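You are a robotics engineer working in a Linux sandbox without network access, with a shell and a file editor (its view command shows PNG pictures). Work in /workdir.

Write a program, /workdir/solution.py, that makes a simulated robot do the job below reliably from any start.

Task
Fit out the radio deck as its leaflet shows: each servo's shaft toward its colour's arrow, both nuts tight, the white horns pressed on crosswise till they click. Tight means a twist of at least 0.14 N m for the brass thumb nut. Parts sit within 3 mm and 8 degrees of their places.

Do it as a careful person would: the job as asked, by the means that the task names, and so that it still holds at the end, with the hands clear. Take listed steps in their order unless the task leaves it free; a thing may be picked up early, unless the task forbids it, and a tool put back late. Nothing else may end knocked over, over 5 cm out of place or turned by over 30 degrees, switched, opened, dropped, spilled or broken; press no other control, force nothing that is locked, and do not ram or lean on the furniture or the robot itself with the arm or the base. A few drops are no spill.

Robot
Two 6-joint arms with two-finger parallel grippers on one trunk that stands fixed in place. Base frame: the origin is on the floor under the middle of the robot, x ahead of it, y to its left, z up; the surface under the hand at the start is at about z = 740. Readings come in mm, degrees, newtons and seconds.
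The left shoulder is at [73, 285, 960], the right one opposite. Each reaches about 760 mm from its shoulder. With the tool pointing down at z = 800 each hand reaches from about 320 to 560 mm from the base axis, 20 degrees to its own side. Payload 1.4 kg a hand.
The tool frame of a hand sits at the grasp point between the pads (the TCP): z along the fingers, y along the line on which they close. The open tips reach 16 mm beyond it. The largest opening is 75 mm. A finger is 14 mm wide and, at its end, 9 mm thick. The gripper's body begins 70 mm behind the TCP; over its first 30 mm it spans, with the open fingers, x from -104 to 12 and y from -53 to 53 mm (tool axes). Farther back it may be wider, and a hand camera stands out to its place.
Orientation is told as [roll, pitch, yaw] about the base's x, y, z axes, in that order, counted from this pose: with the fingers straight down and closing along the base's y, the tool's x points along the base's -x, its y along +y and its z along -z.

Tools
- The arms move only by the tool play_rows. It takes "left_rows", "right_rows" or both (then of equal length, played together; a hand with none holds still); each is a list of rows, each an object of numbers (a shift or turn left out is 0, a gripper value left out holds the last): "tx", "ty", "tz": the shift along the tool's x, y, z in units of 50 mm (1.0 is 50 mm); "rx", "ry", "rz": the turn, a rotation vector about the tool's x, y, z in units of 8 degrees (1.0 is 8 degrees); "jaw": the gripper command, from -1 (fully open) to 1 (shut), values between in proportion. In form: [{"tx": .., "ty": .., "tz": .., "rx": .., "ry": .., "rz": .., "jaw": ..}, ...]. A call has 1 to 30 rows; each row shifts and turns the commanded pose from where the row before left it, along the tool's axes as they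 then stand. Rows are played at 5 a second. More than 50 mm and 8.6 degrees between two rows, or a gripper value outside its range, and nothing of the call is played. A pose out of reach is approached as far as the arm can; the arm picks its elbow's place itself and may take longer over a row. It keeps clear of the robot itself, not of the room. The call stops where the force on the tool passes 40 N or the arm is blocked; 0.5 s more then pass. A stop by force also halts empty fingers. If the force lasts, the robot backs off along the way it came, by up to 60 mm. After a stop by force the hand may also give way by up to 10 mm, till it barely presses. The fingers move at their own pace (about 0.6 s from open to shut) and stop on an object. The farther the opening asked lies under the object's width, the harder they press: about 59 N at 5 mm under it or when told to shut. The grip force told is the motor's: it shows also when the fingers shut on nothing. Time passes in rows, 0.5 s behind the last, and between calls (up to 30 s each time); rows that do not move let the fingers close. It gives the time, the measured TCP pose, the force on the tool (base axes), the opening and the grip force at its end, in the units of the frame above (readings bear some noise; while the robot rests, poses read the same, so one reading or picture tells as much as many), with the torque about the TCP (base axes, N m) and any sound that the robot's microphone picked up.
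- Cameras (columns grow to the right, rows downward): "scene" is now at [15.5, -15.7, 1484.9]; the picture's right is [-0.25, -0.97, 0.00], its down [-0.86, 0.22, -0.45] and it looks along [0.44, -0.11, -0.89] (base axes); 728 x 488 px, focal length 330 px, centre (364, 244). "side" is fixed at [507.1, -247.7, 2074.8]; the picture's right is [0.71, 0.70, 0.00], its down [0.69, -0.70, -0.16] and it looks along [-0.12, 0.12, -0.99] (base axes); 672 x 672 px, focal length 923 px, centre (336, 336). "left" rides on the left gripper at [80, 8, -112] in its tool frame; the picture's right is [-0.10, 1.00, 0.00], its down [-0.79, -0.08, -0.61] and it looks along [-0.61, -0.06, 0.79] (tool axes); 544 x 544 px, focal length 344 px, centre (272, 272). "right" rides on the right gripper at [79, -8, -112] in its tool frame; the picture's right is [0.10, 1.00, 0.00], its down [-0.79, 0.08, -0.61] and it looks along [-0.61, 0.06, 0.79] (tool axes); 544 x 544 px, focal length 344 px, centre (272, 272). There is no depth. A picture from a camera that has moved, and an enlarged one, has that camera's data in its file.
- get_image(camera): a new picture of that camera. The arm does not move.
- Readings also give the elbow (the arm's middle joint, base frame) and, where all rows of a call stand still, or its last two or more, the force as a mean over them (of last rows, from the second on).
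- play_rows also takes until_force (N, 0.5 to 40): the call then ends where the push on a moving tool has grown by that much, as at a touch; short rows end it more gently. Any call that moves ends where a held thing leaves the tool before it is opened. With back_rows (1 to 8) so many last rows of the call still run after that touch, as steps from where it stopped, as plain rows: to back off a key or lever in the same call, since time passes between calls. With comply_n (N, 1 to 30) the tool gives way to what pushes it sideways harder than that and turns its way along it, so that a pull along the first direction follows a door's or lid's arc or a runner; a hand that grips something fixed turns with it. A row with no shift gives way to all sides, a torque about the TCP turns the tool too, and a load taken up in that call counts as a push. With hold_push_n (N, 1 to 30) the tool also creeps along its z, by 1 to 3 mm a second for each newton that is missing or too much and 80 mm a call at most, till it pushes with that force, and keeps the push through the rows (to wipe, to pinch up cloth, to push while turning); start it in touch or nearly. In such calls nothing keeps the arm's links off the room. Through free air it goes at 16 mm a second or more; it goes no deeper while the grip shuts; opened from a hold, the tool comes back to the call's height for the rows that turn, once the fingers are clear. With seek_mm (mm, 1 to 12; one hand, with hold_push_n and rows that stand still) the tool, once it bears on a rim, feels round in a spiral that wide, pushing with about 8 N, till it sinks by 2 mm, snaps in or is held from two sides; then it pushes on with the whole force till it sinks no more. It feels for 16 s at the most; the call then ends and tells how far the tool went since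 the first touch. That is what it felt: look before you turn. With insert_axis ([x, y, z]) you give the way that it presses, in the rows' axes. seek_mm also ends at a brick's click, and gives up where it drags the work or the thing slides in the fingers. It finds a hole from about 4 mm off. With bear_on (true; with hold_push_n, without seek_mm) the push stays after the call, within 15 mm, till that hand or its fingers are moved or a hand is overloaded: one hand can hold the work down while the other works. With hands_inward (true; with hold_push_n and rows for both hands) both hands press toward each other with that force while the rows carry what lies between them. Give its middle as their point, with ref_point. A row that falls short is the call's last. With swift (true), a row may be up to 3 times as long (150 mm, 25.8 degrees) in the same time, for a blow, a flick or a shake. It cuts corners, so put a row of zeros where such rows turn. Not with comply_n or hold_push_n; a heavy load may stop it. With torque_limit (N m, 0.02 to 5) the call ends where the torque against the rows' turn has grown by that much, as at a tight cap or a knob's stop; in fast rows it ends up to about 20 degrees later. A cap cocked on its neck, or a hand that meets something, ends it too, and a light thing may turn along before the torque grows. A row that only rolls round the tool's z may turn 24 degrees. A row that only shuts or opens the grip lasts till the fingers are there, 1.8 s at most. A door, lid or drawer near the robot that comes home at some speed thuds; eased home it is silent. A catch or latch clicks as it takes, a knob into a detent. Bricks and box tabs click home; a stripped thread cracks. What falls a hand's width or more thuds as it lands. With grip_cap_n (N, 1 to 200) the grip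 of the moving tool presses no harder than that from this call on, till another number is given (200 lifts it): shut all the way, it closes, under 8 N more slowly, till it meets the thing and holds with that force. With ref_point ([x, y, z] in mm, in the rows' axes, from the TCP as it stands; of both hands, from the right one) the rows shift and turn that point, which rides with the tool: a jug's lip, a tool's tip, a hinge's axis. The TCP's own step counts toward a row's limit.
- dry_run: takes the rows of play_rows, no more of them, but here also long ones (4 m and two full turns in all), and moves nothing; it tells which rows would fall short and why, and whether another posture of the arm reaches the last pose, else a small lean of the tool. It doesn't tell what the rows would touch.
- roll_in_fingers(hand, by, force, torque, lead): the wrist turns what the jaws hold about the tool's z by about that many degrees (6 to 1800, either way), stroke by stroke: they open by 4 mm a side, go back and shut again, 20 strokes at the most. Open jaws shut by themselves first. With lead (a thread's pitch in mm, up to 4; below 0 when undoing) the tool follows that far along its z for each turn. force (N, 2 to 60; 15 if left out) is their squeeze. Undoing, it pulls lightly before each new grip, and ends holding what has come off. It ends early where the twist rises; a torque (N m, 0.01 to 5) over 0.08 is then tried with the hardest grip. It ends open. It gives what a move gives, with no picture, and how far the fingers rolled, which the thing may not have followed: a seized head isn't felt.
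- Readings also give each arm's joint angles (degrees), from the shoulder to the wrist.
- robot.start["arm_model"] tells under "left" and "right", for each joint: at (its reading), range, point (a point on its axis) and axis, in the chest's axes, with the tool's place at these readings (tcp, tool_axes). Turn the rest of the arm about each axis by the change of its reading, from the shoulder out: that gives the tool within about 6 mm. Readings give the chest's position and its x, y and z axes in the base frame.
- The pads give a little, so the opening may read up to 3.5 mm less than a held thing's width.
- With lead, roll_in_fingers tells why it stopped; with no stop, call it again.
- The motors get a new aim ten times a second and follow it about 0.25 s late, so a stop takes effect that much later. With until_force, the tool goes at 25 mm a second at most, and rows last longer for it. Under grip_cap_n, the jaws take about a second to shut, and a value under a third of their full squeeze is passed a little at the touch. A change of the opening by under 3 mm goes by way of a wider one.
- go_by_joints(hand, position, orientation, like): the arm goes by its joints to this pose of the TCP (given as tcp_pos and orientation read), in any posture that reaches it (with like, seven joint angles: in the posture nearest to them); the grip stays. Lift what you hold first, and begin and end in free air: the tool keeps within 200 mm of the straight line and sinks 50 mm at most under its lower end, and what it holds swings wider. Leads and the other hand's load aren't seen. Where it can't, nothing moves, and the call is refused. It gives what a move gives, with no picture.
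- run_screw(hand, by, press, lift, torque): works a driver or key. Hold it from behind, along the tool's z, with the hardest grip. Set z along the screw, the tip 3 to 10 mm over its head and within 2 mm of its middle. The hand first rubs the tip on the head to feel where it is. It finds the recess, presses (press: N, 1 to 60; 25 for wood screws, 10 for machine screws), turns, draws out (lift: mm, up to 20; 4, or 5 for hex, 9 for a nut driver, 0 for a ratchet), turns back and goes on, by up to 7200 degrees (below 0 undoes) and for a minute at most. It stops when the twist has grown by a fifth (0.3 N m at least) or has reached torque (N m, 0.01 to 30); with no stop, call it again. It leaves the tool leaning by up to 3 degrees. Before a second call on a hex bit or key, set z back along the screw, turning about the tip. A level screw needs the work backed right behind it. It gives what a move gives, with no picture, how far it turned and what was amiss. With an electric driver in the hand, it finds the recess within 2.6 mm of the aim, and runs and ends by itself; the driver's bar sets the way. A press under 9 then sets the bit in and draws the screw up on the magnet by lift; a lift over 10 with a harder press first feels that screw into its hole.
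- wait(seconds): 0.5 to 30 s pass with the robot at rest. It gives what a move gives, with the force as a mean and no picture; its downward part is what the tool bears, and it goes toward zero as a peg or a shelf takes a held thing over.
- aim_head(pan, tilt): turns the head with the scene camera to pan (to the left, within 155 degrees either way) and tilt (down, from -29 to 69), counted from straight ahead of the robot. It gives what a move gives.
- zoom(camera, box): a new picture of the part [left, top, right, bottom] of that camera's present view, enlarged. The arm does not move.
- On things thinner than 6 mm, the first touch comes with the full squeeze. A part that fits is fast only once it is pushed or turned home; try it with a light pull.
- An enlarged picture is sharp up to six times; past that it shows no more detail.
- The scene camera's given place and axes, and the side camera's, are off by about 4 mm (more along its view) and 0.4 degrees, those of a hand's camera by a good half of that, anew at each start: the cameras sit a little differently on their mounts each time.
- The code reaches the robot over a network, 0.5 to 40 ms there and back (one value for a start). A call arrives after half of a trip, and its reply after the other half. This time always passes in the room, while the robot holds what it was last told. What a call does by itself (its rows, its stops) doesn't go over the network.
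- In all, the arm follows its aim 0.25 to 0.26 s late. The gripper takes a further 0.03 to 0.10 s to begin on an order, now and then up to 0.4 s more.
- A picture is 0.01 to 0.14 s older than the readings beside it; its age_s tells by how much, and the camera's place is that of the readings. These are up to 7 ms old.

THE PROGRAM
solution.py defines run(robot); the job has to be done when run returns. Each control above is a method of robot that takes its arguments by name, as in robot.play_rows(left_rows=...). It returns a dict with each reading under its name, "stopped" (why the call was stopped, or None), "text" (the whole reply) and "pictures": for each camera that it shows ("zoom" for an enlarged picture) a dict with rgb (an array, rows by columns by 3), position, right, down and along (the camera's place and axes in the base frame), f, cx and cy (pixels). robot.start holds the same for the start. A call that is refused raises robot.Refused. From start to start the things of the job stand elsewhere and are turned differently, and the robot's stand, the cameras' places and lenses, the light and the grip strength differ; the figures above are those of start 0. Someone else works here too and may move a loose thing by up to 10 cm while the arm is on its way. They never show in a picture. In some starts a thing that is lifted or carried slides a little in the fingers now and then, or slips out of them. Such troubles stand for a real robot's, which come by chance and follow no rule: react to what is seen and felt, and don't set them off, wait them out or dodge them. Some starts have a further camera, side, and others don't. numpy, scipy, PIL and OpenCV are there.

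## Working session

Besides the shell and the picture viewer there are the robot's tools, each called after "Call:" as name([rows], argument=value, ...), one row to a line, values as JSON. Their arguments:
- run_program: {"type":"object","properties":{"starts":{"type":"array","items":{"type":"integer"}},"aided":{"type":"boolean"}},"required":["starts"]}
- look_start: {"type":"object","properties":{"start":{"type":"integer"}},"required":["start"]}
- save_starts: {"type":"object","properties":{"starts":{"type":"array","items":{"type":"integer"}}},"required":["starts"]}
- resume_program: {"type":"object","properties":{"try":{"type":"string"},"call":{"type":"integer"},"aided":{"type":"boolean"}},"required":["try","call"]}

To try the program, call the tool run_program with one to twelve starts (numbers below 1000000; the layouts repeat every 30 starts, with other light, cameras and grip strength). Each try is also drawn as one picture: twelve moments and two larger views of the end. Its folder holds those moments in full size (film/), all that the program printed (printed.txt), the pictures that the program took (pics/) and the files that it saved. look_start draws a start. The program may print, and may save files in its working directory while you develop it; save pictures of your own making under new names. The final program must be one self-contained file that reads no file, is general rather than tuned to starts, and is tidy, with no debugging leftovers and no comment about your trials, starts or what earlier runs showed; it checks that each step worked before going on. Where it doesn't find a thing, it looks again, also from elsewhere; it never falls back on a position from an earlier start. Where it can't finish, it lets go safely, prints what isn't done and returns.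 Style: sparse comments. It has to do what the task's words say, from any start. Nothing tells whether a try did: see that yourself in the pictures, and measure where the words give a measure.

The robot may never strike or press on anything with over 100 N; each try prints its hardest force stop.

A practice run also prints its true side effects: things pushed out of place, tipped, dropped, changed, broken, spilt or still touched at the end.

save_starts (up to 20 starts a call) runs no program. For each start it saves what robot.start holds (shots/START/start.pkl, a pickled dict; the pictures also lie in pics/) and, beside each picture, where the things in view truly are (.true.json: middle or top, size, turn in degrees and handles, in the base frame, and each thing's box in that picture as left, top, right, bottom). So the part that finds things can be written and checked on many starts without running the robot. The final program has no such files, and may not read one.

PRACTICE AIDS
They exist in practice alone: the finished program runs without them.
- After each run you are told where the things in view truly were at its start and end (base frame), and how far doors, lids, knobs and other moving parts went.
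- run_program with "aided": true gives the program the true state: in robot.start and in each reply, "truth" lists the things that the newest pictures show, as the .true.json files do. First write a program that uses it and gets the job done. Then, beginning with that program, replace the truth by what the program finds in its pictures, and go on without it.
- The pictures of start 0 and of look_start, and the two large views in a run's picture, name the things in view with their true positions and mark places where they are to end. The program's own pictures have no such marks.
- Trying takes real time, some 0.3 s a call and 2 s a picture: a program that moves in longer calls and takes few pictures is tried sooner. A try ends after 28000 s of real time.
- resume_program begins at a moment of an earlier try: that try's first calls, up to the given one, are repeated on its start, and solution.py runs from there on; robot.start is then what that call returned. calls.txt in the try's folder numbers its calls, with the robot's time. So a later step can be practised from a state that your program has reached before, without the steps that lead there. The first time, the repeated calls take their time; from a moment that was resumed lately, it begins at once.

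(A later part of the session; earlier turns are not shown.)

```bash
cd /workdir; wc -l src/*.py dev/*.py; ls runs | tail -5
```

```text
   129 src/a_geom.py
    69 src/b_models.py
   176 src/c_vision.py
    48 src/d_kin.py
   161 src/e_arm.py
    65 src/f_room.py
    55 src/g_parts.py
   158 src/h_bench.py
    84 src/i_find.py
   135 src/j_hands.py
    26 dev/base0.py
    32 dev/bundle.py
    55 dev/dbg.py
    15 dev/dv.py
    22 dev/e1.py
    16 dev/e2.py
    20 dev/e3.py
    21 dev/e4.py
    22 dev/e5.py
    25 dev/e6.py
    38 dev/e7.py
    18 dev/e8.py
    18 dev/e9.py
     7 dev/known.py
     9 dev/mkknown.py
    13 dev/plot.py
    10 dev/replay.py
    18 dev/t1.py
     9 dev/t10.py
    13 dev/t11.py
    10 dev/t12.py
    23 dev/t13.py
    30 dev/t14.py
    10 dev/t15.py
    11 dev/t16.py
    11 dev/t17.py
     5 dev/t18.py
    11 dev/t19.py
    29 dev/t2.py
    12 dev/t20.py
    37 dev/t3.py
     6 dev/t4.py
    33 dev/t5.py
    36 dev/t6.py
    15 dev/t7.py
    11 dev/t8.py
    23 dev/t9.py
    17 dev/truth.py
    22 dev/util.py
  1839 total
016_start32
017_start39
017_start9
018_start39
018_start9
```

```bash
cd /workdir; cat src/a_geom.py src/b_models.py src/c_vision.py
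```

```text
"""Fits out the radio deck: servos, receiver and battery, strap, thumb nuts, horns."""
import itertools

import cv2
import numpy as np
from scipy.optimize import least_squares
from scipy.spatial import ConvexHull
from scipy.spatial.transform import Rotation

TABLE = 740.0
DOWN = np.diag([-1.0, 1.0, -1.0])


# ---------------------------------------------------------------- poses

def frame(p=(0, 0, 0), R=np.eye(3)):
    T = np.eye(4)
    T[:3, :3], T[:3, 3] = R, p
    return T


def turn(axis, degrees):
    return cv2.Rodrigues(np.radians(degrees) * np.asarray(axis, float))[0]


def flat(x=0.0, y=0.0, z=0.0, yaw=0.0):
    return frame((x, y, z), turn((0, 0, 1), yaw))


def inv(T):
    return frame(-T[:3, :3].T @ T[:3, 3], T[:3, :3].T)


def apply(T, P):
    return np.asarray(P, float) @ T[:3, :3].T + T[:3, 3]


def step(v):
    """The pose for a shift (mm) and a rotation vector (degrees)."""
    return frame(v[:3], turn(v[3:], 1))


def offset(T):
    return np.r_[T[:3, 3], Rotation.from_matrix(T[:3, :3]).as_rotvec(degrees=True)]


def shifted(T, d):
    return frame(T[:3, 3] + d, T[:3, :3])


def raised(T, dz):
    return shifted(T, (0, 0, dz))


def yaw_of(T):
    return np.degrees(np.arctan2(T[1, 0] - T[0, 1], T[0, 0] + T[1, 1]))


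def tilt_of(T):
    return np.degrees(np.arccos(np.clip(abs(T[2, 2]), 0, 1)))


def wrap(a, period=360):
    return (a + period / 2) % period - period / 2


def norm(v):
    return np.linalg.norm(v, axis=-1)


# ---------------------------------------------------------------- shapes

class Solid:
    """A convex piece. One without a colour only hides others; a mark is flat and hides nothing."""

    def __init__(self, points, colour=None, mark=False):
        self.points = np.asarray(points, float)
        self.colour, self.mark = colour, mark
        hull = ConvexHull(self.points)
        eq = hull.equations
        self.planes = eq[np.unique(eq.round(4), axis=0, return_index=True)[1]]
        edges = []
        for i, corners in enumerate(hull.simplices):
            for k, j in enumerate(hull.neighbors[i]):
                if j > i and eq[i, :3] @ eq[j, :3] < 0.9999:
                    a, b = self.points[np.delete(corners, k)]
                    edges.append([a, b, eq[i, :3], eq[j, :3]])
        self.edges = np.array(edges)
        self.middle = self.points.mean(0)

    def span(self, origin, rays, margin=0.0):
        """Where the rays enter and leave it, in multiples of their length."""
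        n, d = self.planes[:, :3], self.planes[:, 3] - margin
        slope = rays @ n.T
        slope[np.abs(slope) < 1e-9] = 1e-9
        t = -(n @ origin + d) / slope
        return np.where(slope < 0, t, -np.inf).max(1), np.where(slope > 0, t, np.inf).min(1)

    def gap(self, P):
        return (P @ self.planes[:, :3].T + self.planes[:, 3]).max(-1)


def rect(w, h, x=0.0, y=0.0):
    return np.array([[-w, -h], [w, -h], [w, h], [-w, h]]) / 2 + (x, y)


def disc(r, x=0.0, y=0.0, n=20):
    a = np.arange(n) * 2 * np.pi / n
    return np.c_[x + r * np.cos(a), y + r * np.sin(a)]


def loft(*layers, colour=None, mark=False):
    return Solid(np.vstack([np.c_[outline, np.full(len(outline), z)] for outline, z in layers]), colour, mark)


def prism(outline, z0, z1, colour=None):
    return loft((outline, z0), (outline, z1), colour=colour)


def block(w, h, z0, z1, x=0.0, y=0.0, colour=None):
    return prism(rect(w, h, x, y), z0, z1, colour)


def mark(outline, z, colour):
    return loft((outline, z), (outline, z + 0.04), colour=colour, mark=True)


def mirrored(quarter):
    return np.vstack([np.multiply(quarter, s) for s in ((1, 1), (1, -1), (-1, 1), (-1, -1))])


SLOTS = {"green": (12.0, 1), "yellow": (-30.0, -1), "red": (-72.0, 1)}
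BED_X, BED_Y, STUD_Y = 68.0, 19.0, 48.0
DECK_TOP, STUD_TOP = 44.0, 82.0


def deck_shape():
    top = DECK_TOP
    shape = [block(224, 130, 0, 8), block(210, 119.9, top - 4.1, top, colour="wood"),
             mark(rect(40, 17.9, BED_X, -BED_Y), top + 0.2, "blue"), mark(rect(40, 17.9, BED_X, BED_Y), top + 0.2, "grey")]
    for colour, (x, side) in SLOTS.items():
        shape.append(mark(rect(20.85, 40.8, x), top, "black"))
        shape.append(mark([(x - 8.9, 30.1 * side), (x + 8.9, 30.1 * side), (x, 45.9 * side)], top + 0.2, colour))
    for side in (-1, 1):
        shape.append(prism(disc(2.5, BED_X, side * STUD_Y, 8), top, STUD_TOP))
        for end in (-1, 1):
            x, y = BED_X + 26.1 * end, side * BED_Y
            shape.append(block(2.8, 31, top, top + 5.7, x, y, "black"))
            shape += [block(12.5, 2.8, top, top + 5.7, x - 7.6 * end, y + dy, "black") for dy in (-14.1, 14.1)]
    return shape


def servo_shape(colour):
    shape = [loft((rect(20, 40), 5.7), (rect(20, 40), 35.2), (rect(18, 38), 36.2), colour=colour),
             block(20, 40, 0, 5.7, colour="black"),
             prism(disc(8.25, 0, 10), 36.2, 39.1, "black"),
             loft((disc(2.9, 0, 10, 12), 39.1), (disc(2.9, 0, 10, 12), 43.5), (disc(1.3, 0, 10, 12), 46)),
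             mark(rect(17.1, 17.1, 0, -9.3), 36.3, "white"),
             mark(rect(10.2, 5.5, 0, -12.9), 36.4, "black")]
    for end in (-1, 1):
        shape.append(block(18, 7, 24.5, 27, 0, 23.5 * end, colour))
        shape += [mark(disc(2.5, x, 23.9 * end, 10), 27.3, "black") for x in (-5, 5)]
    return shape


def box_shape(colour):
    return [loft((rect(48, 24), 0.8), (rect(48, 24), 22.8), (rect(45.6, 21.6), 24), colour=colour),
            mark(rect(40.1, 18.05), 24.1, "white")]


def strap_shape():
    return [prism(mirrored([(8, 55), (5, 58)]), 0, 6, "black"), block(15.4, 28, 6, 14, colour="black"),
            *[mark(disc(3.25, 0, y, 12), 6, "grey") for y in (-STUD_Y, STUD_Y)]]


def horn_shape():
    return [prism(mirrored([(0.6, 6.1), (16.4, 3.2), (17.6, 2.6), (18, 1.3)]), 5.9, 9.5, "white"),
            prism(disc(5.7), 0, 5.9), mark(disc(1.85, n=10), 9.5, "black"),
            *[mark(disc(0.8, x * end, 0, 6), 9.5, "black") for x in (8.4, 12.04, 15.68) for end in (-1, 1)]]


def nut_shape():
    return [loft(*[(disc(r, n=24), z) for r, z in ((10, 0), (10.8, 0.8), (10.8, 9.3), (10.3, 10.1))], colour="yellow"),
            mark(disc(5.02, n=14), 10.1, "grey")]


def finger_shape(side):
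    """In the tool's frame, with the pad at y = 0."""
    def piece(*layers, colour=None):
        return Solid([(x, y * side, z) for z, x0, x1, y0, y1 in layers for x in (x0, x1) for y in (y0, y1)], colour)
    return [piece((16, -6.2, 4.9, 0.55, 2.5), (15, -6.9, 5.6, 0.15, 2.9), (-60, -71.4, 5, 2.5, 16.8), colour="black"),
            piece((-9, -25, 6, 3, 7), (-52, -60, 6, 4, 26))]


DECK = deck_shape()
HOLDER = [block(4, 4, 12, 17), block(36, 170, 0, 12, colour="wood")]
FINGERS = {side: finger_shape(side) for side in (-1, 1)}
PALM = [block(108, 130, -200, -53, -46)]


# ---------------------------------------------------------------- pictures

COLOURS = ["grey", "black", "white", "red", "green", "blue", "yellow", "wood"]


def shades(smooth):
    """How much there is of each of COLOURS, in steps that make a clear edge; the first is always nil."""
    L = np.log(smooth ** 2 / 255 + 8)
    r, g, b = np.moveaxis(L, -1, 0)
    return np.stack([0 * r, -L.max(-1) / 0.25, L.min(-1) / 0.05, (r - g) / 0.3, (g - r) / 0.25, (b - r) / 0.3,
                     (g - b) / 0.3, (r - b) / 0.1], -1)


class View:
    """One picture; pose is the camera's place in the room, screens are (shape, pose in the camera) in front."""

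    def __init__(self, picture, pose=None, screens=()):
        self.rgb = picture["rgb"]
        self.f, self.centre = picture["f"], np.array([picture["cx"], picture["cy"]]) - 0.5
        self.size = np.array(self.rgb.shape[1::-1])
        axes = np.c_[picture["right"], picture["down"], picture["along"]]
        self.told = frame(picture["position"], Rotation.from_matrix(axes).as_matrix())
        self.pose = self.told if pose is None else pose
        self.screens = list(screens)
        self.smooth = cv2.GaussianBlur(np.sqrt(self.rgb.astype(np.float32) * 255), (0, 0), 0.7)

    def pixels(self, P):
        return self.centre + self.f * P[..., :2] / np.maximum(P[..., 2:], 1.0)

    def rays(self, uv):
        uv = np.asarray(uv, float)
        return np.concatenate([(uv - self.centre) / self.f, np.ones(uv.shape[:-1] + (1,))], -1)

    def ground(self, uv, z):
        d = self.rays(uv) @ self.pose[:3, :3].T
        return self.pose[:3, 3] + d * (z - self.pose[2, 3]) / np.minimum(d[..., 2:], -0.05)

    def inside(self, uv, border=2):
        return ((uv >= border) & (uv < self.size - 1 - border)).all(-1)


def hidden(P, shape, T, margin):
    """Which of the camera-frame points P lie behind the shape at pose T."""
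    eye, rays = inv(T)[:3, 3], P @ T[:3, :3]
    out = np.zeros(len(P), bool)
    for solid in shape:
        if not solid.mark and len(P):
            near, far = solid.span(eye, rays, margin)
            out |= (near < far) & (near < 0.999) & (far > 0)
    return out


def outline(view, shape, T, screens, spacing=4.0):
    """Points on the visible contours of a shape, with their inward normals in the picture and their colours."""
    eye = inv(T)[:3, 3]
    A, B, owner = [], [], []
    for k, solid in enumerate(shape):
        if solid.colour and not (solid.mark and eye[2] < solid.middle[2]):
            a, b, n1, n2 = solid.edges.transpose(1, 0, 2)
            rim = (((eye - a) * n1).sum(1) > 0) != (((eye - a) * n2).sum(1) > 0)
            A.append(a[rim]), B.append(b[rim]), owner.append(np.full(rim.sum(), k))
    A, B, owner = map(np.concatenate, (A, B, owner))
    depth = np.maximum(np.minimum(apply(T, A)[:, 2], apply(T, B)[:, 2]), 80)
    length = norm(np.cross(B - A, A - eye)) / norm(A - eye) * view.f / depth
    count = np.where(length > 1.0, np.ceil(length / spacing), 0).astype(int)
    i = np.repeat(np.arange(len(A)), count)
    t = (np.arange(len(i)) - np.repeat(np.cumsum(count) - count, count) + 0.5) / count[i]
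    P, along, owner = A[i] + t[:, None] * (B - A)[i], (B - A)[i], owner[i]
    colours = np.array([COLOURS.index(solid.colour or "grey") for solid in shape])[owner]
    inward = np.cross(along, P - eye)
    inward *= (np.sign((inward * (np.array([solid.middle for solid in shape])[owner] - P)).sum(1)) / norm(inward))[:, None]
    Q = apply(T, P)
    keep = view.inside(view.pixels(Q), 3) & (Q[:, 2] > 30)
    keep[keep] = ~hidden(Q[keep], shape, T, -0.15)
    for other, pose in screens:
        keep[keep] = ~hidden(Q[keep], other, pose, 0.7)
    for k, solid in enumerate(shape):
        twins = keep & (colours == COLOURS.index(solid.colour or "grey")) & (owner != k)
        if solid.colour and not solid.mark and twins.any():
            twins &= ~np.array([other.mark for other in shape])[owner]
            near, far = solid.span(eye, P[twins] - 0.3 * inward[twins] - eye)
            keep[twins] = near > far
    normal = (inward[keep] @ T[:3, :3].T)[:, :2]
    return P[keep], normal / norm(normal)[:, None], colours[keep]


def edge_candidates(view, uv, normal, colours, reach, keep=4):
    """The best edges across each contour point that have its colour inside: their distances (px) and weights."""
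    s = np.arange(-reach - 3, reach + 4, dtype=np.float32)
    line = uv[:, None] + s[:, None] * normal[:, None]
    profile = 0
    for k in (-1.2, 0, 1.2):
        at = (line + k * (normal[:, ::-1] * (1, -1))[:, None]).astype(np.float32)
        profile = profile + cv2.remap(view.smooth, at[..., 0], at[..., 1], cv2.INTER_LINEAR,
                                      borderMode=cv2.BORDER_REPLICATE) / 3
    g = norm(profile[:, 3:-1] - profile[:, 1:-3])
    left, mid, right = g[:, :-2], g[:, 1:-1], g[:, 2:]
    shade = shades(profile)[np.arange(len(uv)), :, colours]
    fits = np.clip(shade[:, 5:-1] - shade[:, 1:-5] + (colours == 0)[:, None], 0, 1)
    where = s[3:-3] + 0.5 * (left - right) / np.minimum(left - 2 * mid + right, -1e-3)
    weight = np.where((mid >= left) & (mid > right) & (mid > 4), fits * mid ** 2 / (mid ** 2 + 15.0 ** 2), 0)
    best = np.argsort(-weight, axis=1)[:, :keep]
    return np.take_along_axis(where, best, 1), np.take_along_axis(weight, best, 1)


def fit_edges(view, shape, T0, sigma, reach, screens=(), start=None, axes=np.eye(3)):
    """Refines a pose in the camera's frame. sigma: how far it may lie from T0, along and about the given axes.

    Gives the pose, the share of its contour that was found, and what the picture tells of it (6 x 6)."""
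    basis = np.kron(np.eye(2), axes)
    prior = basis @ np.diag(1 / np.asarray(sigma, float) ** 2) @ basis.T
    T = T0 if start is None else start
    screens = view.screens + list(screens)
    scale = view.f / np.clip(T[2, 3], 120, 2000)
    grain = np.hypot(0.5, 0.12 * scale)
    reach = max(5 * grain, reach * scale)
    while True:
        P, normal, colours = outline(view, shape, T, screens)
        if len(P) < 8:
            return T, 0.0, np.zeros((6, 6))
        uv0 = view.pixels(apply(T, P))
        where, weight = edge_candidates(view, uv0, normal, colours, int(np.ceil(reach)))
        final = reach <= 5 * grain
        for width in np.geomspace(reach * 0.6, 1.4 * grain if final else reach * 0.25, 5):
            Q = apply(T, P)
            uv = view.pixels(Q)
            d = where - ((uv - uv0) * normal).sum(1)[:, None]
            like = weight * np.exp(-0.5 * (d / width) ** 2)
            like /= like.sum(1, keepdims=True) + 0.15
            w = like.sum(1)
            r = (like * d).sum(1) / (w + 1e-9)
            g = np.c_[normal * view.f, -((uv - view.centre) * normal).sum(1)] / Q[:, 2:] @ T[:3, :3]
            J = np.c_[g, np.radians(np.cross(P, g))]
            w = w * min(1.0, 30 / len(P)) / max(grain, 0.4 * width) ** 2
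            H = J.T @ (J * w[:, None])
            T = T @ step(np.linalg.solve(H + prior, J.T @ (w * r) - prior @ offset(inv(T0) @ T)))
        if final:
            return T, float(((np.abs(d) < 2.5 * grain) & (weight > 0.08)).any(1).mean()), H
        reach = max(5 * grain, reach * 0.45)


def search(view, shape, T0, shift, spin, axes=np.eye(3), keep=3):
    """Likely poses in the camera's frame, slid along the first two axes and turned about the third."""
    radius = max(norm(solid.points).max() for solid in shape)
    cell = max(0.8, radius / 60, shift / 25, T0[2, 3] / view.f)
    k = min(1.0, T0[2, 3] / view.f / cell)
    small = cv2.GaussianBlur(cv2.resize(view.smooth, None, fx=k, fy=k, interpolation=cv2.INTER_AREA), (0, 0), 0.9)
    gy, gx = np.gradient(small, axis=(0, 1))
    tensor = np.stack([gx * gx, 2 * gx * gy, gy * gy]).sum(-1)
    slopes = np.gradient(shades(small), axis=(1, 0))
    slides = 1.3 * cell * np.arange(-int(shift / cell / 1.3), int(shift / cell / 1.3) + 1)
    slides = np.stack(np.meshgrid(slides, slides), -1).reshape(-1, 2) @ axes[:, :2].T
    turns = int(spin * radius / cell / 130 + 0.5)
    tried = []
    for angle in np.linspace(-spin, spin, 2 * turns + 1) if turns else [0]:
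        T = T0 @ frame(R=turn(axes[:, 2], angle))
        P, normal, colours = outline(view, shape, T, [], 2.5 * max(1.0, len(shape) / 6) / k)
        Q = apply(T, P) + (slides @ T0[:3, :3].T)[:, None]
        uv = view.pixels(Q)
        u, v = np.moveaxis(np.clip((uv + 0.5) * k, 0, np.array(small.shape[1::-1]) - 1).astype(int), -1, 0)
        xx, xy, yy = tensor[:, v, u]
        nx, ny = normal.T
        across = xx * nx * nx + xy * nx * ny + yy * ny * ny
        fits = np.clip(6 * (slopes[0][v, u, colours] * nx + slopes[1][v, u, colours] * ny) + (colours == 0), 0, 1)
        score = (view.inside(uv) * fits * across ** 2 / ((xx + yy + 3.0 ** 2) * (xx + yy + 1e-6))).sum(1) / (len(P) + 5)
        tried += [(score[i], T0 @ frame(slides[i], turn(axes[:, 2], angle))) for i in np.argsort(-score)[:12]]
    best = []
    for score, T in sorted(tried, key=lambda way: -way[0]):
        apart = [offset(inv(other) @ T) for _, other in best]
        if all(norm(d[:3]) + np.radians(norm(d[3:])) * radius / 2 > 4 * cell for d in apart):
            best.append((score, T))
        if len(best) == keep or score < 0.75 * best[0][0]:
            break
    return [T for _, T in best]
```

```bash
cd /workdir; cat src/d_kin.py src/e_arm.py src/f_room.py src/g_parts.py
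```

```text
# ---------------------------------------------------------------- arm geometry

BASE = {"right": np.array([60.0, -300.0, 960.0]), "left": np.array([60.0, 300.0, 960.0])}
SHOULDER, UPPER, FORE, CRANK, WRIST = 20.0, 264.0, 252.3, 13.76, 73.9
TOOL = np.array([43.8, 0.0, 166.5])
LOWEST = np.array([-148, -88, CRANK + 12, -88, -88, -118])
HIGHEST = np.array([148, 118, 175, 88, 88, 118])


def links(hand, q):
    """Elbow, wrist and tool for joint angles counted as on the right arm, the fifth from its middle."""
    a, b = np.radians([q[1], q[1] + q[2] - CRANK])
    plane = turn((0, 0, 1), q[0])
    elbow = BASE[hand] + plane @ [SHOULDER + UPPER * np.sin(a), 0, UPPER * np.cos(a)]
    W = plane @ turn((0, 1, 0), q[1] + q[2] + q[3] - 180)
    wrist = elbow + plane @ [FORE * np.sin(b), 0, FORE * np.cos(b)] - WRIST * W[:, 2]
    R = W @ turn((1, 0, 0), -q[4]) @ turn((0, 0, 1), -q[5]) @ DOWN
    return elbow, frame(wrist, W), frame(wrist + R @ TOOL, R)


def forward(hand, q):
    return links(hand, q)[2]


def leeway(q):
    """Degrees to the nearest joint stop or to the stretched elbow; below zero out of reach."""
    return min((q - LOWEST).min(), (HIGHEST - q).min())


def joints(hand, T):
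    """Joint angles for one pose or a stack of poses."""
    R = T[..., :3, :3]
    w = T[..., :3, 3] - R @ TOOL - BASE[hand]
    q1 = np.arctan2(w[..., 1], w[..., 0])
    out = np.stack([np.cos(q1), np.sin(q1), 0 * q1], -1)
    side = np.stack([-np.sin(q1), np.cos(q1), 0 * q1], -1)
    z = R[..., 2]
    pitch = np.arctan2(-(z * out).sum(-1), -z[..., 2])
    q5 = -np.arcsin(np.clip((z * side).sum(-1), -1, 1))
    q6 = np.arctan2((R[..., 0] * side).sum(-1), (R[..., 1] * side).sum(-1))
    r = (w * out).sum(-1) - SHOULDER + WRIST * np.sin(pitch)
    h = w[..., 2] + WRIST * np.cos(pitch)
    bend = np.arccos(np.clip((r * r + h * h - UPPER ** 2 - FORE ** 2) / (2 * UPPER * FORE), -1, 1))
    q2 = np.arctan2(r, h) - np.arctan2(FORE * np.sin(bend), UPPER + FORE * np.cos(bend))
    q3 = bend + np.radians(CRANK)
    return np.degrees(np.stack([q1, q2, q3, np.pi + pitch - q2 - q3, q5, q6], -1))


# ---------------------------------------------------------------- one arm

class Trouble(Exception):
    """A step did not work."""


def bend(q, errors):
    """How far the links lie from their motors' readings: fixed offsets and the sag under their weight."""
    a, b, c = np.radians([q[1], q[1] + q[2] - CRANK, q[1] + q[2] + q[3]])
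    levers = np.cumsum([140 * np.sin(c), FORE * np.sin(b), UPPER * np.sin(a)]) / (100, 250, 400)
    return errors[:6] + np.r_[0, errors[6:10] * np.r_[levers[::-1], np.sin(np.radians(q[4]))], 0]


def between(A, B, mm=35.0, degrees=7.0):
    """Evenly spaced poses from A to B, without A."""
    shift, spin = B[:3, 3] - A[:3, 3], offset(inv(A) @ B)[3:]
    n = int(max(1, np.ceil(norm(shift) / mm), np.ceil(norm(spin) / degrees)))
    return [frame(A[:3, 3] + shift * k / n, A[:3, :3] @ turn(spin, k / n)) for k in range(1, n + 1)]


class Arm:
    """Poses are true ones, as far as they are known; only read and aim are in the motors' terms."""

    def __init__(self, robot, hand):
        self.robot, self.hand = robot, hand
        self.errors = np.zeros(10)
        self.sightings = []
        self.part = self.held = self.grasp = None
        self.parked = self.adrift = False
        self.take(robot.start)
        self.aim = self.read
        self.camera = View(robot.start["pictures"][hand])
        self.mount = inv(self.read) @ self.camera.told

    def take(self, reply):
        get = lambda name: reply[f"{self.hand}_{name}"]
        R = Rotation.from_euler("xyz", get("orientation"), degrees=True).as_matrix()
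        self.read = frame(get("tcp_pos"), R @ DOWN)
        self.q = joints(self.hand, self.read)
        self.width, self.force = get("grip_width"), np.array(get("ft_force"))
        self.stopped, self.text = reply.get("stopped"), reply.get("text", "")

    @property
    def pose(self):
        return forward(self.hand, self.q + bend(self.q, self.errors))

    def command(self, T):
        true = q = joints(self.hand, T)
        for _ in range(2):
            q = true - bend(q, self.errors)
        return forward(self.hand, q)

    def play(self, aims, opening=None, **options):
        """Plays motor poses; gives whether all of them ran."""
        for first in range(0, len(aims), 30):
            rows = []
            for T in aims[first:first + 30]:
                v = offset(inv(self.aim) @ T) / (50, 50, 50, 8, 8, 8)
                rows.append(dict(zip(("tx", "ty", "tz", "rx", "ry", "rz"), v.tolist())))
                if opening is not None:
                    rows[-1]["jaw"] = float(np.clip(1 - opening / 37.5, -1, 1))
                self.aim = T
            self.take(self.robot.play_rows(**{f"{self.hand}_rows": rows}, **options))
            if self.stopped or "hold_push_n" in options:
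                self.aim, self.adrift = self.read, True
            if self.stopped:
                return False
        return True

    def follow(self, path, opening=None):
        """Goes through free air, and takes the chance to learn where the robot's own aim lies."""
        if not self.play([self.command(T) for T in path], opening):
            raise Trouble(f"the {self.hand} arm was stopped on its way")
        miss = offset(inv(self.aim) @ self.read)
        self.aim = self.aim @ step(miss * (1.0 if self.adrift or norm(miss) > 6 else 0.25))
        self.adrift = False

    def move(self, T, opening=None, mm=35.0, **options):
        return self.play(between(self.aim, self.command(T), mm), opening, **options)

    def nudge(self, T, mm=10.0, **options):
        """Moves the aim by as much as the tool lies from T."""
        goal = self.command(T)
        aim = frame(self.aim[:3, 3] + goal[:3, 3] - self.read[:3, 3], self.aim[:3, :3] @ self.read[:3, :3].T @ goal[:3, :3])
        return self.play(between(self.aim, aim, mm), **options)

    def grip(self, opening, **options):
        self.play([self.aim], opening, **options)

    def settle(self, T, tolerance=0.5, tries=6, axes=np.eye(3)):
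        """Works the tool to T against the joints' friction."""
        goal = self.command(T)
        for _ in range(tries):
            miss = goal[:3, 3] - self.read[:3, 3]
            spin = offset(inv(self.read) @ goal)[3:]
            if norm(axes @ miss) < tolerance and norm(spin) < tolerance:
                return True
            self.play([frame(self.aim[:3, 3] + 0.6 * miss, self.aim[:3, :3] @ turn(spin, 0.6))])
        return False

    def creep(self, T, down=1.5, lead=4.5):
        """A small step down that keeps the tool in line with T; lead bounds how hard it pushes."""
        goal, here = self.command(raised(T, self.pose[2, 3] - down - T[2, 3])), self.read[:3, 3]
        p = self.aim[:3, 3] + np.r_[0.5 * (goal[:2, 3] - here[:2]), -down]
        R = self.aim[:3, :3] @ turn(offset(inv(self.read) @ goal)[3:], 0.5)
        R = self.read[:3, :3] @ turn(np.clip(offset(frame(R=self.read[:3, :3].T @ R))[3:], -1.5, 1.5), 1)
        self.play([frame(np.clip(p, here - (5, 5, lead), here + 5), R)])

    def screens(self):
        tool = inv(self.mount)
        return [(FINGERS[side], tool @ flat(0, side * self.width / 2)) for side in (-1, 1)] + [(PALM, tool)]

    def look(self, points=None, least=150):
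        """A picture from the hand, enlarged around the given points."""
        camera = self.pose @ self.mount
        if points is None:
            picture = self.robot.get_image(camera=self.hand)["pictures"][self.hand]
        else:
            whole = self.camera
            uv = np.clip(whole.pixels(apply(inv(camera), points)), 0, whole.size)
            half = np.clip(np.ptp(uv, axis=0).max() + 30, least, whole.size.min()) / 2
            middle = np.clip((uv.min(0) + uv.max(0)) / 2, half, whole.size - half)
            box = np.r_[np.ceil(middle - half), np.floor(middle + half)]
            picture = self.robot.zoom(camera=self.hand, box=box.tolist())["pictures"]["zoom"]
        return View(picture, camera, self.screens())

    def find_mount(self):
        """Places the camera on the hand by where it sees the open fingertips."""
        shape = [Solid(solid.points + (0, side * 37.5, 0), solid.colour)
                 for side in (-1, 1) for solid in FINGERS[side]] + PALM
        view = self.look(apply(self.pose, [(0, -46, 16), (0, 46, 16), (-30, 0, -15)]))
        view.screens = []
        T, found, _ = fit_edges(view, shape, inv(self.mount), (2, 2, 2.5, 0.15, 0.15, 0.15), 5)
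        if found > 0.75:
            self.mount = inv(T)
        return found > 0.75


def calibrate(arms, deck):
    """Fits the arms' errors and the deck's place to all sightings of the deck."""
    spread = np.array([1, 1.5, 1.5, 1.5, 2.5, 2.5, 0.7, 0.7, 1, 0.7])
    noise = np.diag([0.7, 0.7, 0.5, 0.15, 0.15, 0.15]) ** 2
    weights = [[np.linalg.cholesky(np.linalg.inv(np.linalg.inv(H + 1e-4 * np.eye(6)) + noise)).T
                for _, _, H in arm.sightings] for arm in arms]

    def misfit(x):
        D = flat(x[0], x[1], TABLE, x[2])
        out = []
        for arm, errors, weight in zip(arms, x[3:].reshape(-1, 10), weights):
            out.append(errors / spread)
            for (q, T, _), W in zip(arm.sightings, weight):
                out.append(W @ offset(inv(forward(arm.hand, q + bend(q, errors)) @ arm.mount @ T) @ D))
        return np.concatenate(out)

    x = np.r_[deck[:2, 3], yaw_of(deck), np.concatenate([arm.errors for arm in arms])]
    x = least_squares(misfit, x, loss="soft_l1", f_scale=2.0, max_nfev=6).x
    for arm, errors in zip(arms, x[3:].reshape(-1, 10)):
        arm.errors = errors
    return flat(x[0], x[1], TABLE, x[2])


# ---------------------------------------------------------------- keeping clear

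def wire(solid, spacing=5.0):
    return np.vstack([np.linspace(a, b, int(norm(b - a) / spacing) + 2) for a, b, _, _ in solid.edges])


FINGER = Solid([(x, y, z) for z, xs, ys in ((16, (-7, 6), (0, 4)), (-54, (-74, 7), (0, 27))) for x in xs for y in ys])
HAND = [block(116, 106, -100, -68, -46), block(104, 80, -70, -54, -46), block(30, 30, -128, -96, 82)]
FINGER_WIRE, HAND_WIRE = wire(FINGER, 6), np.vstack([wire(solid, 25) for solid in HAND])
WRIST_WIRE = np.array([(x, y, z) for x in (30, 92) for y, z in disc(34, n=10)])


def arm_points(hand, q):
    """Points and radii that cover the arm behind its fingers."""
    elbow, wrist, tool = links(hand, q)
    balls = np.vstack([apply(tool, [(-TOOL[0], 0, z) for z in (-110, -140, -170)]),
                       np.linspace(apply(wrist, (0, 0, WRIST)), elbow, 6)])
    points = np.vstack([apply(tool, HAND_WIRE), apply(wrist, WRIST_WIRE)])
    return np.vstack([balls, points]), np.r_[[31] * 3, [40] * 6, np.zeros(len(points))]


class Obstacles:
    def __init__(self, walls, things):
        """Both are lists of (solid, pose); only things are small enough to poke into the hand."""
        planes = [np.c_[n := solid.planes[:, :3] @ T[:3, :3].T, solid.planes[:, 3] - n @ T[:3, 3]]
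                  for solid, T in walls + things]
        self.planes = np.vstack(planes)
        self.firsts = np.cumsum([0] + [len(p) for p in planes[:-1]])
        self.points = np.vstack([apply(T, wire(solid)) for solid, T in things] + [np.zeros((1, 3))])

    def gap(self, P):
        return np.maximum.reduceat(P @ self.planes[:, :3].T + self.planes[:, 3], self.firsts, axis=1).min(1)

    def gaps(self, hand, T, opening):
        """How far the fingers, and how far the rest of the arm, stay from everything."""
        finger = FINGER_WIRE + (0, opening / 2, 0)
        fingers = self.gap(apply(T, np.vstack([finger, finger * (1, -1, 1)]))).min()
        P, radii = arm_points(hand, joints(hand, T))
        rest = (self.gap(P) - radii).min()
        near = apply(inv(T), self.points[norm(self.points - T[:3, 3]) < 170])
        if len(near):
            rest = min(rest, *(solid.gap(near).min() for solid in HAND))
            near[:, 1] = np.abs(near[:, 1]) - opening / 2
            fingers = min(fingers, FINGER.gap(near).min())
        return fingers, rest


STAND = [(block(320, 880, 770, 850), frame()),
         *[(prism(disc(62, *base[:2], 8), 850, 1010), frame()) for base in BASE.values()]]

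# The workplace, counted from the horn holder's foot.
SURFACE = block(4000, 4000, -100, 0)
WALLS = [block(4000, 500, -100, 2000, y=-345 - 250),
         Solid([(x, y, z) for x, z in ((40, 0), (230, 270), (600, 270), (600, 0)) for y in (-900, 900)]),
         block(500, 4000, -100, 2000, x=230 + 250)]
FITTINGS = [block(36, 170, 0, 12), *[block(4, 4, 12, 17.5, y=y) for y in (-60, 0, 60)],
            block(100, 100, 0, 12, -190, 340), block(64, 64, 0, 100, -190, 340), block(24, 190, 95, 112, -190, 350),
            block(38, 38, 100, 154, -190, 340), block(50, 210, 0, 40, -25, 330)]
WORK_AREA = np.array([[-340, -345], [40, 280]])

DECK_BULK = [block(224, 130, 0, 9), block(210, 120, 9, DECK_TOP),
             *[block(5, 5, DECK_TOP, STUD_TOP, BED_X, y) for y in (-STUD_Y, STUD_Y)],
             *[block(55, 31, DECK_TOP, DECK_TOP + 6, BED_X, y) for y in (-BED_Y, BED_Y)]]


# ---------------------------------------------------------------- parts and how to hold them

class Grasp:
    """tool: the hand's pose in the part's frame, once the part lies flat between the pads."""

    def __init__(self, yaw, width, tip, top, cost=0.0, lean=0, roll=0, along=0):
        self.width, self.lean, self.roll, self.along = width, lean, roll, along
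        self.cost = cost + min((lean / 12) ** 2, abs(lean) / 6) + abs(roll) / 3 + abs(along) / 6
        R = turn((0, 1, 0), -lean) @ DOWN
        tip += 6.5 * np.sin(np.radians(abs(lean)))
        beyond = max((top - tip) / 2, 1.5) / np.cos(np.radians(lean))
        tips = np.r_[R[0, 2] * beyond + along, 0, tip]
        self.tool = flat(yaw=yaw) @ frame(tips - 16 * R[:, 2], R)
        lift = max(0, (width / 2 + 6) * np.sin(np.radians(abs(roll))) - (tip - 2))
        self.entry = flat(yaw=yaw) @ frame(tips + (0, 0, lift), turn((1, 0, 0), roll) @ R) @ flat(z=-16)
        self.sound = tip + lift + width / 2 * np.sin(np.radians(abs(roll))) < top - 2


def grasps(yaws, width, tip, top, cost=0.0, alongs=(0,), deep=None):
    """All ways to take a part by one pair of sides; slanted ones take it lower down, at deep."""
    found = [Grasp(yaw, width, deep if roll and deep else tip, top, cost, lean, roll, along)
             for yaw in yaws for lean in range(-35, 50, 5) for roll in (0, -8, 8, -16, 16, -25, 25, -35, 35)
             for along in alongs if not roll or lean % 10 == 0]
    return [grasp for grasp in found if grasp.sound]


class Kind:
    def __init__(self, name, shape, bulk, ways, period):
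        self.name, self.shape, self.bulk, self.period = name, shape, bulk, period
        self.grasps = sorted(ways, key=lambda grasp: grasp.cost)
        self.corners = np.vstack([solid.points for solid in bulk])
        self.radius, self.height = norm(self.corners[:, :2]).max(), self.corners[:, 2].max()


LENGTHWAYS, CROSSWAYS = (0, 180), (90, -90)
SERVO_GRASPS = grasps(CROSSWAYS, 20, 27, 36, alongs=(0, -10, 10), deep=20) + grasps(LENGTHWAYS, 40, 28.5, 36, 1.5)
BOX_GRASPS = grasps(LENGTHWAYS, 24, 11, 24, alongs=(0, -14, 14)) + grasps(CROSSWAYS, 48, 11, 24, 0.5)
SERVOS = {colour: Kind(colour + " servo", servo_shape(colour),
                       [block(20, 40, 0, 36.5), block(18, 54, 24, 27.5), block(12, 12, 36, 46, y=10)], SERVO_GRASPS, 360)
          for colour in SLOTS}
RECEIVER = Kind("receiver", box_shape("grey"), [block(48, 24, 0, 24)], BOX_GRASPS, 180)
BATTERY = Kind("battery", box_shape("blue"), [block(48, 24, 0, 24)], BOX_GRASPS, 180)
STRAP = Kind("strap", strap_shape(), [block(16, 116, 0, 6), block(16, 28, 6, 14)],
             grasps(CROSSWAYS, 16, 2.5, 14, alongs=(0, -9, 9)) + grasps(LENGTHWAYS, 28, 7.5, 14, 2), 180)
NUT = Kind("nut", nut_shape(), [prism(disc(11, n=8), 0, 10)], grasps(range(0, 360, 15), 21.4, 2, 10), 15)
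HORN = Kind("horn", horn_shape(), [block(36, 12, 0, 9.5)],
            grasps(LENGTHWAYS, 12.2, 2, 9.5) + grasps(CROSSWAYS, 36, 2, 9.5, 1), 180)
KINDS = [*SERVOS.values(), RECEIVER, BATTERY, STRAP, NUT, HORN]


class Part:
    def __init__(self, kind, pose):
        self.kind, self.pose, self.fitted = kind, pose, False
```

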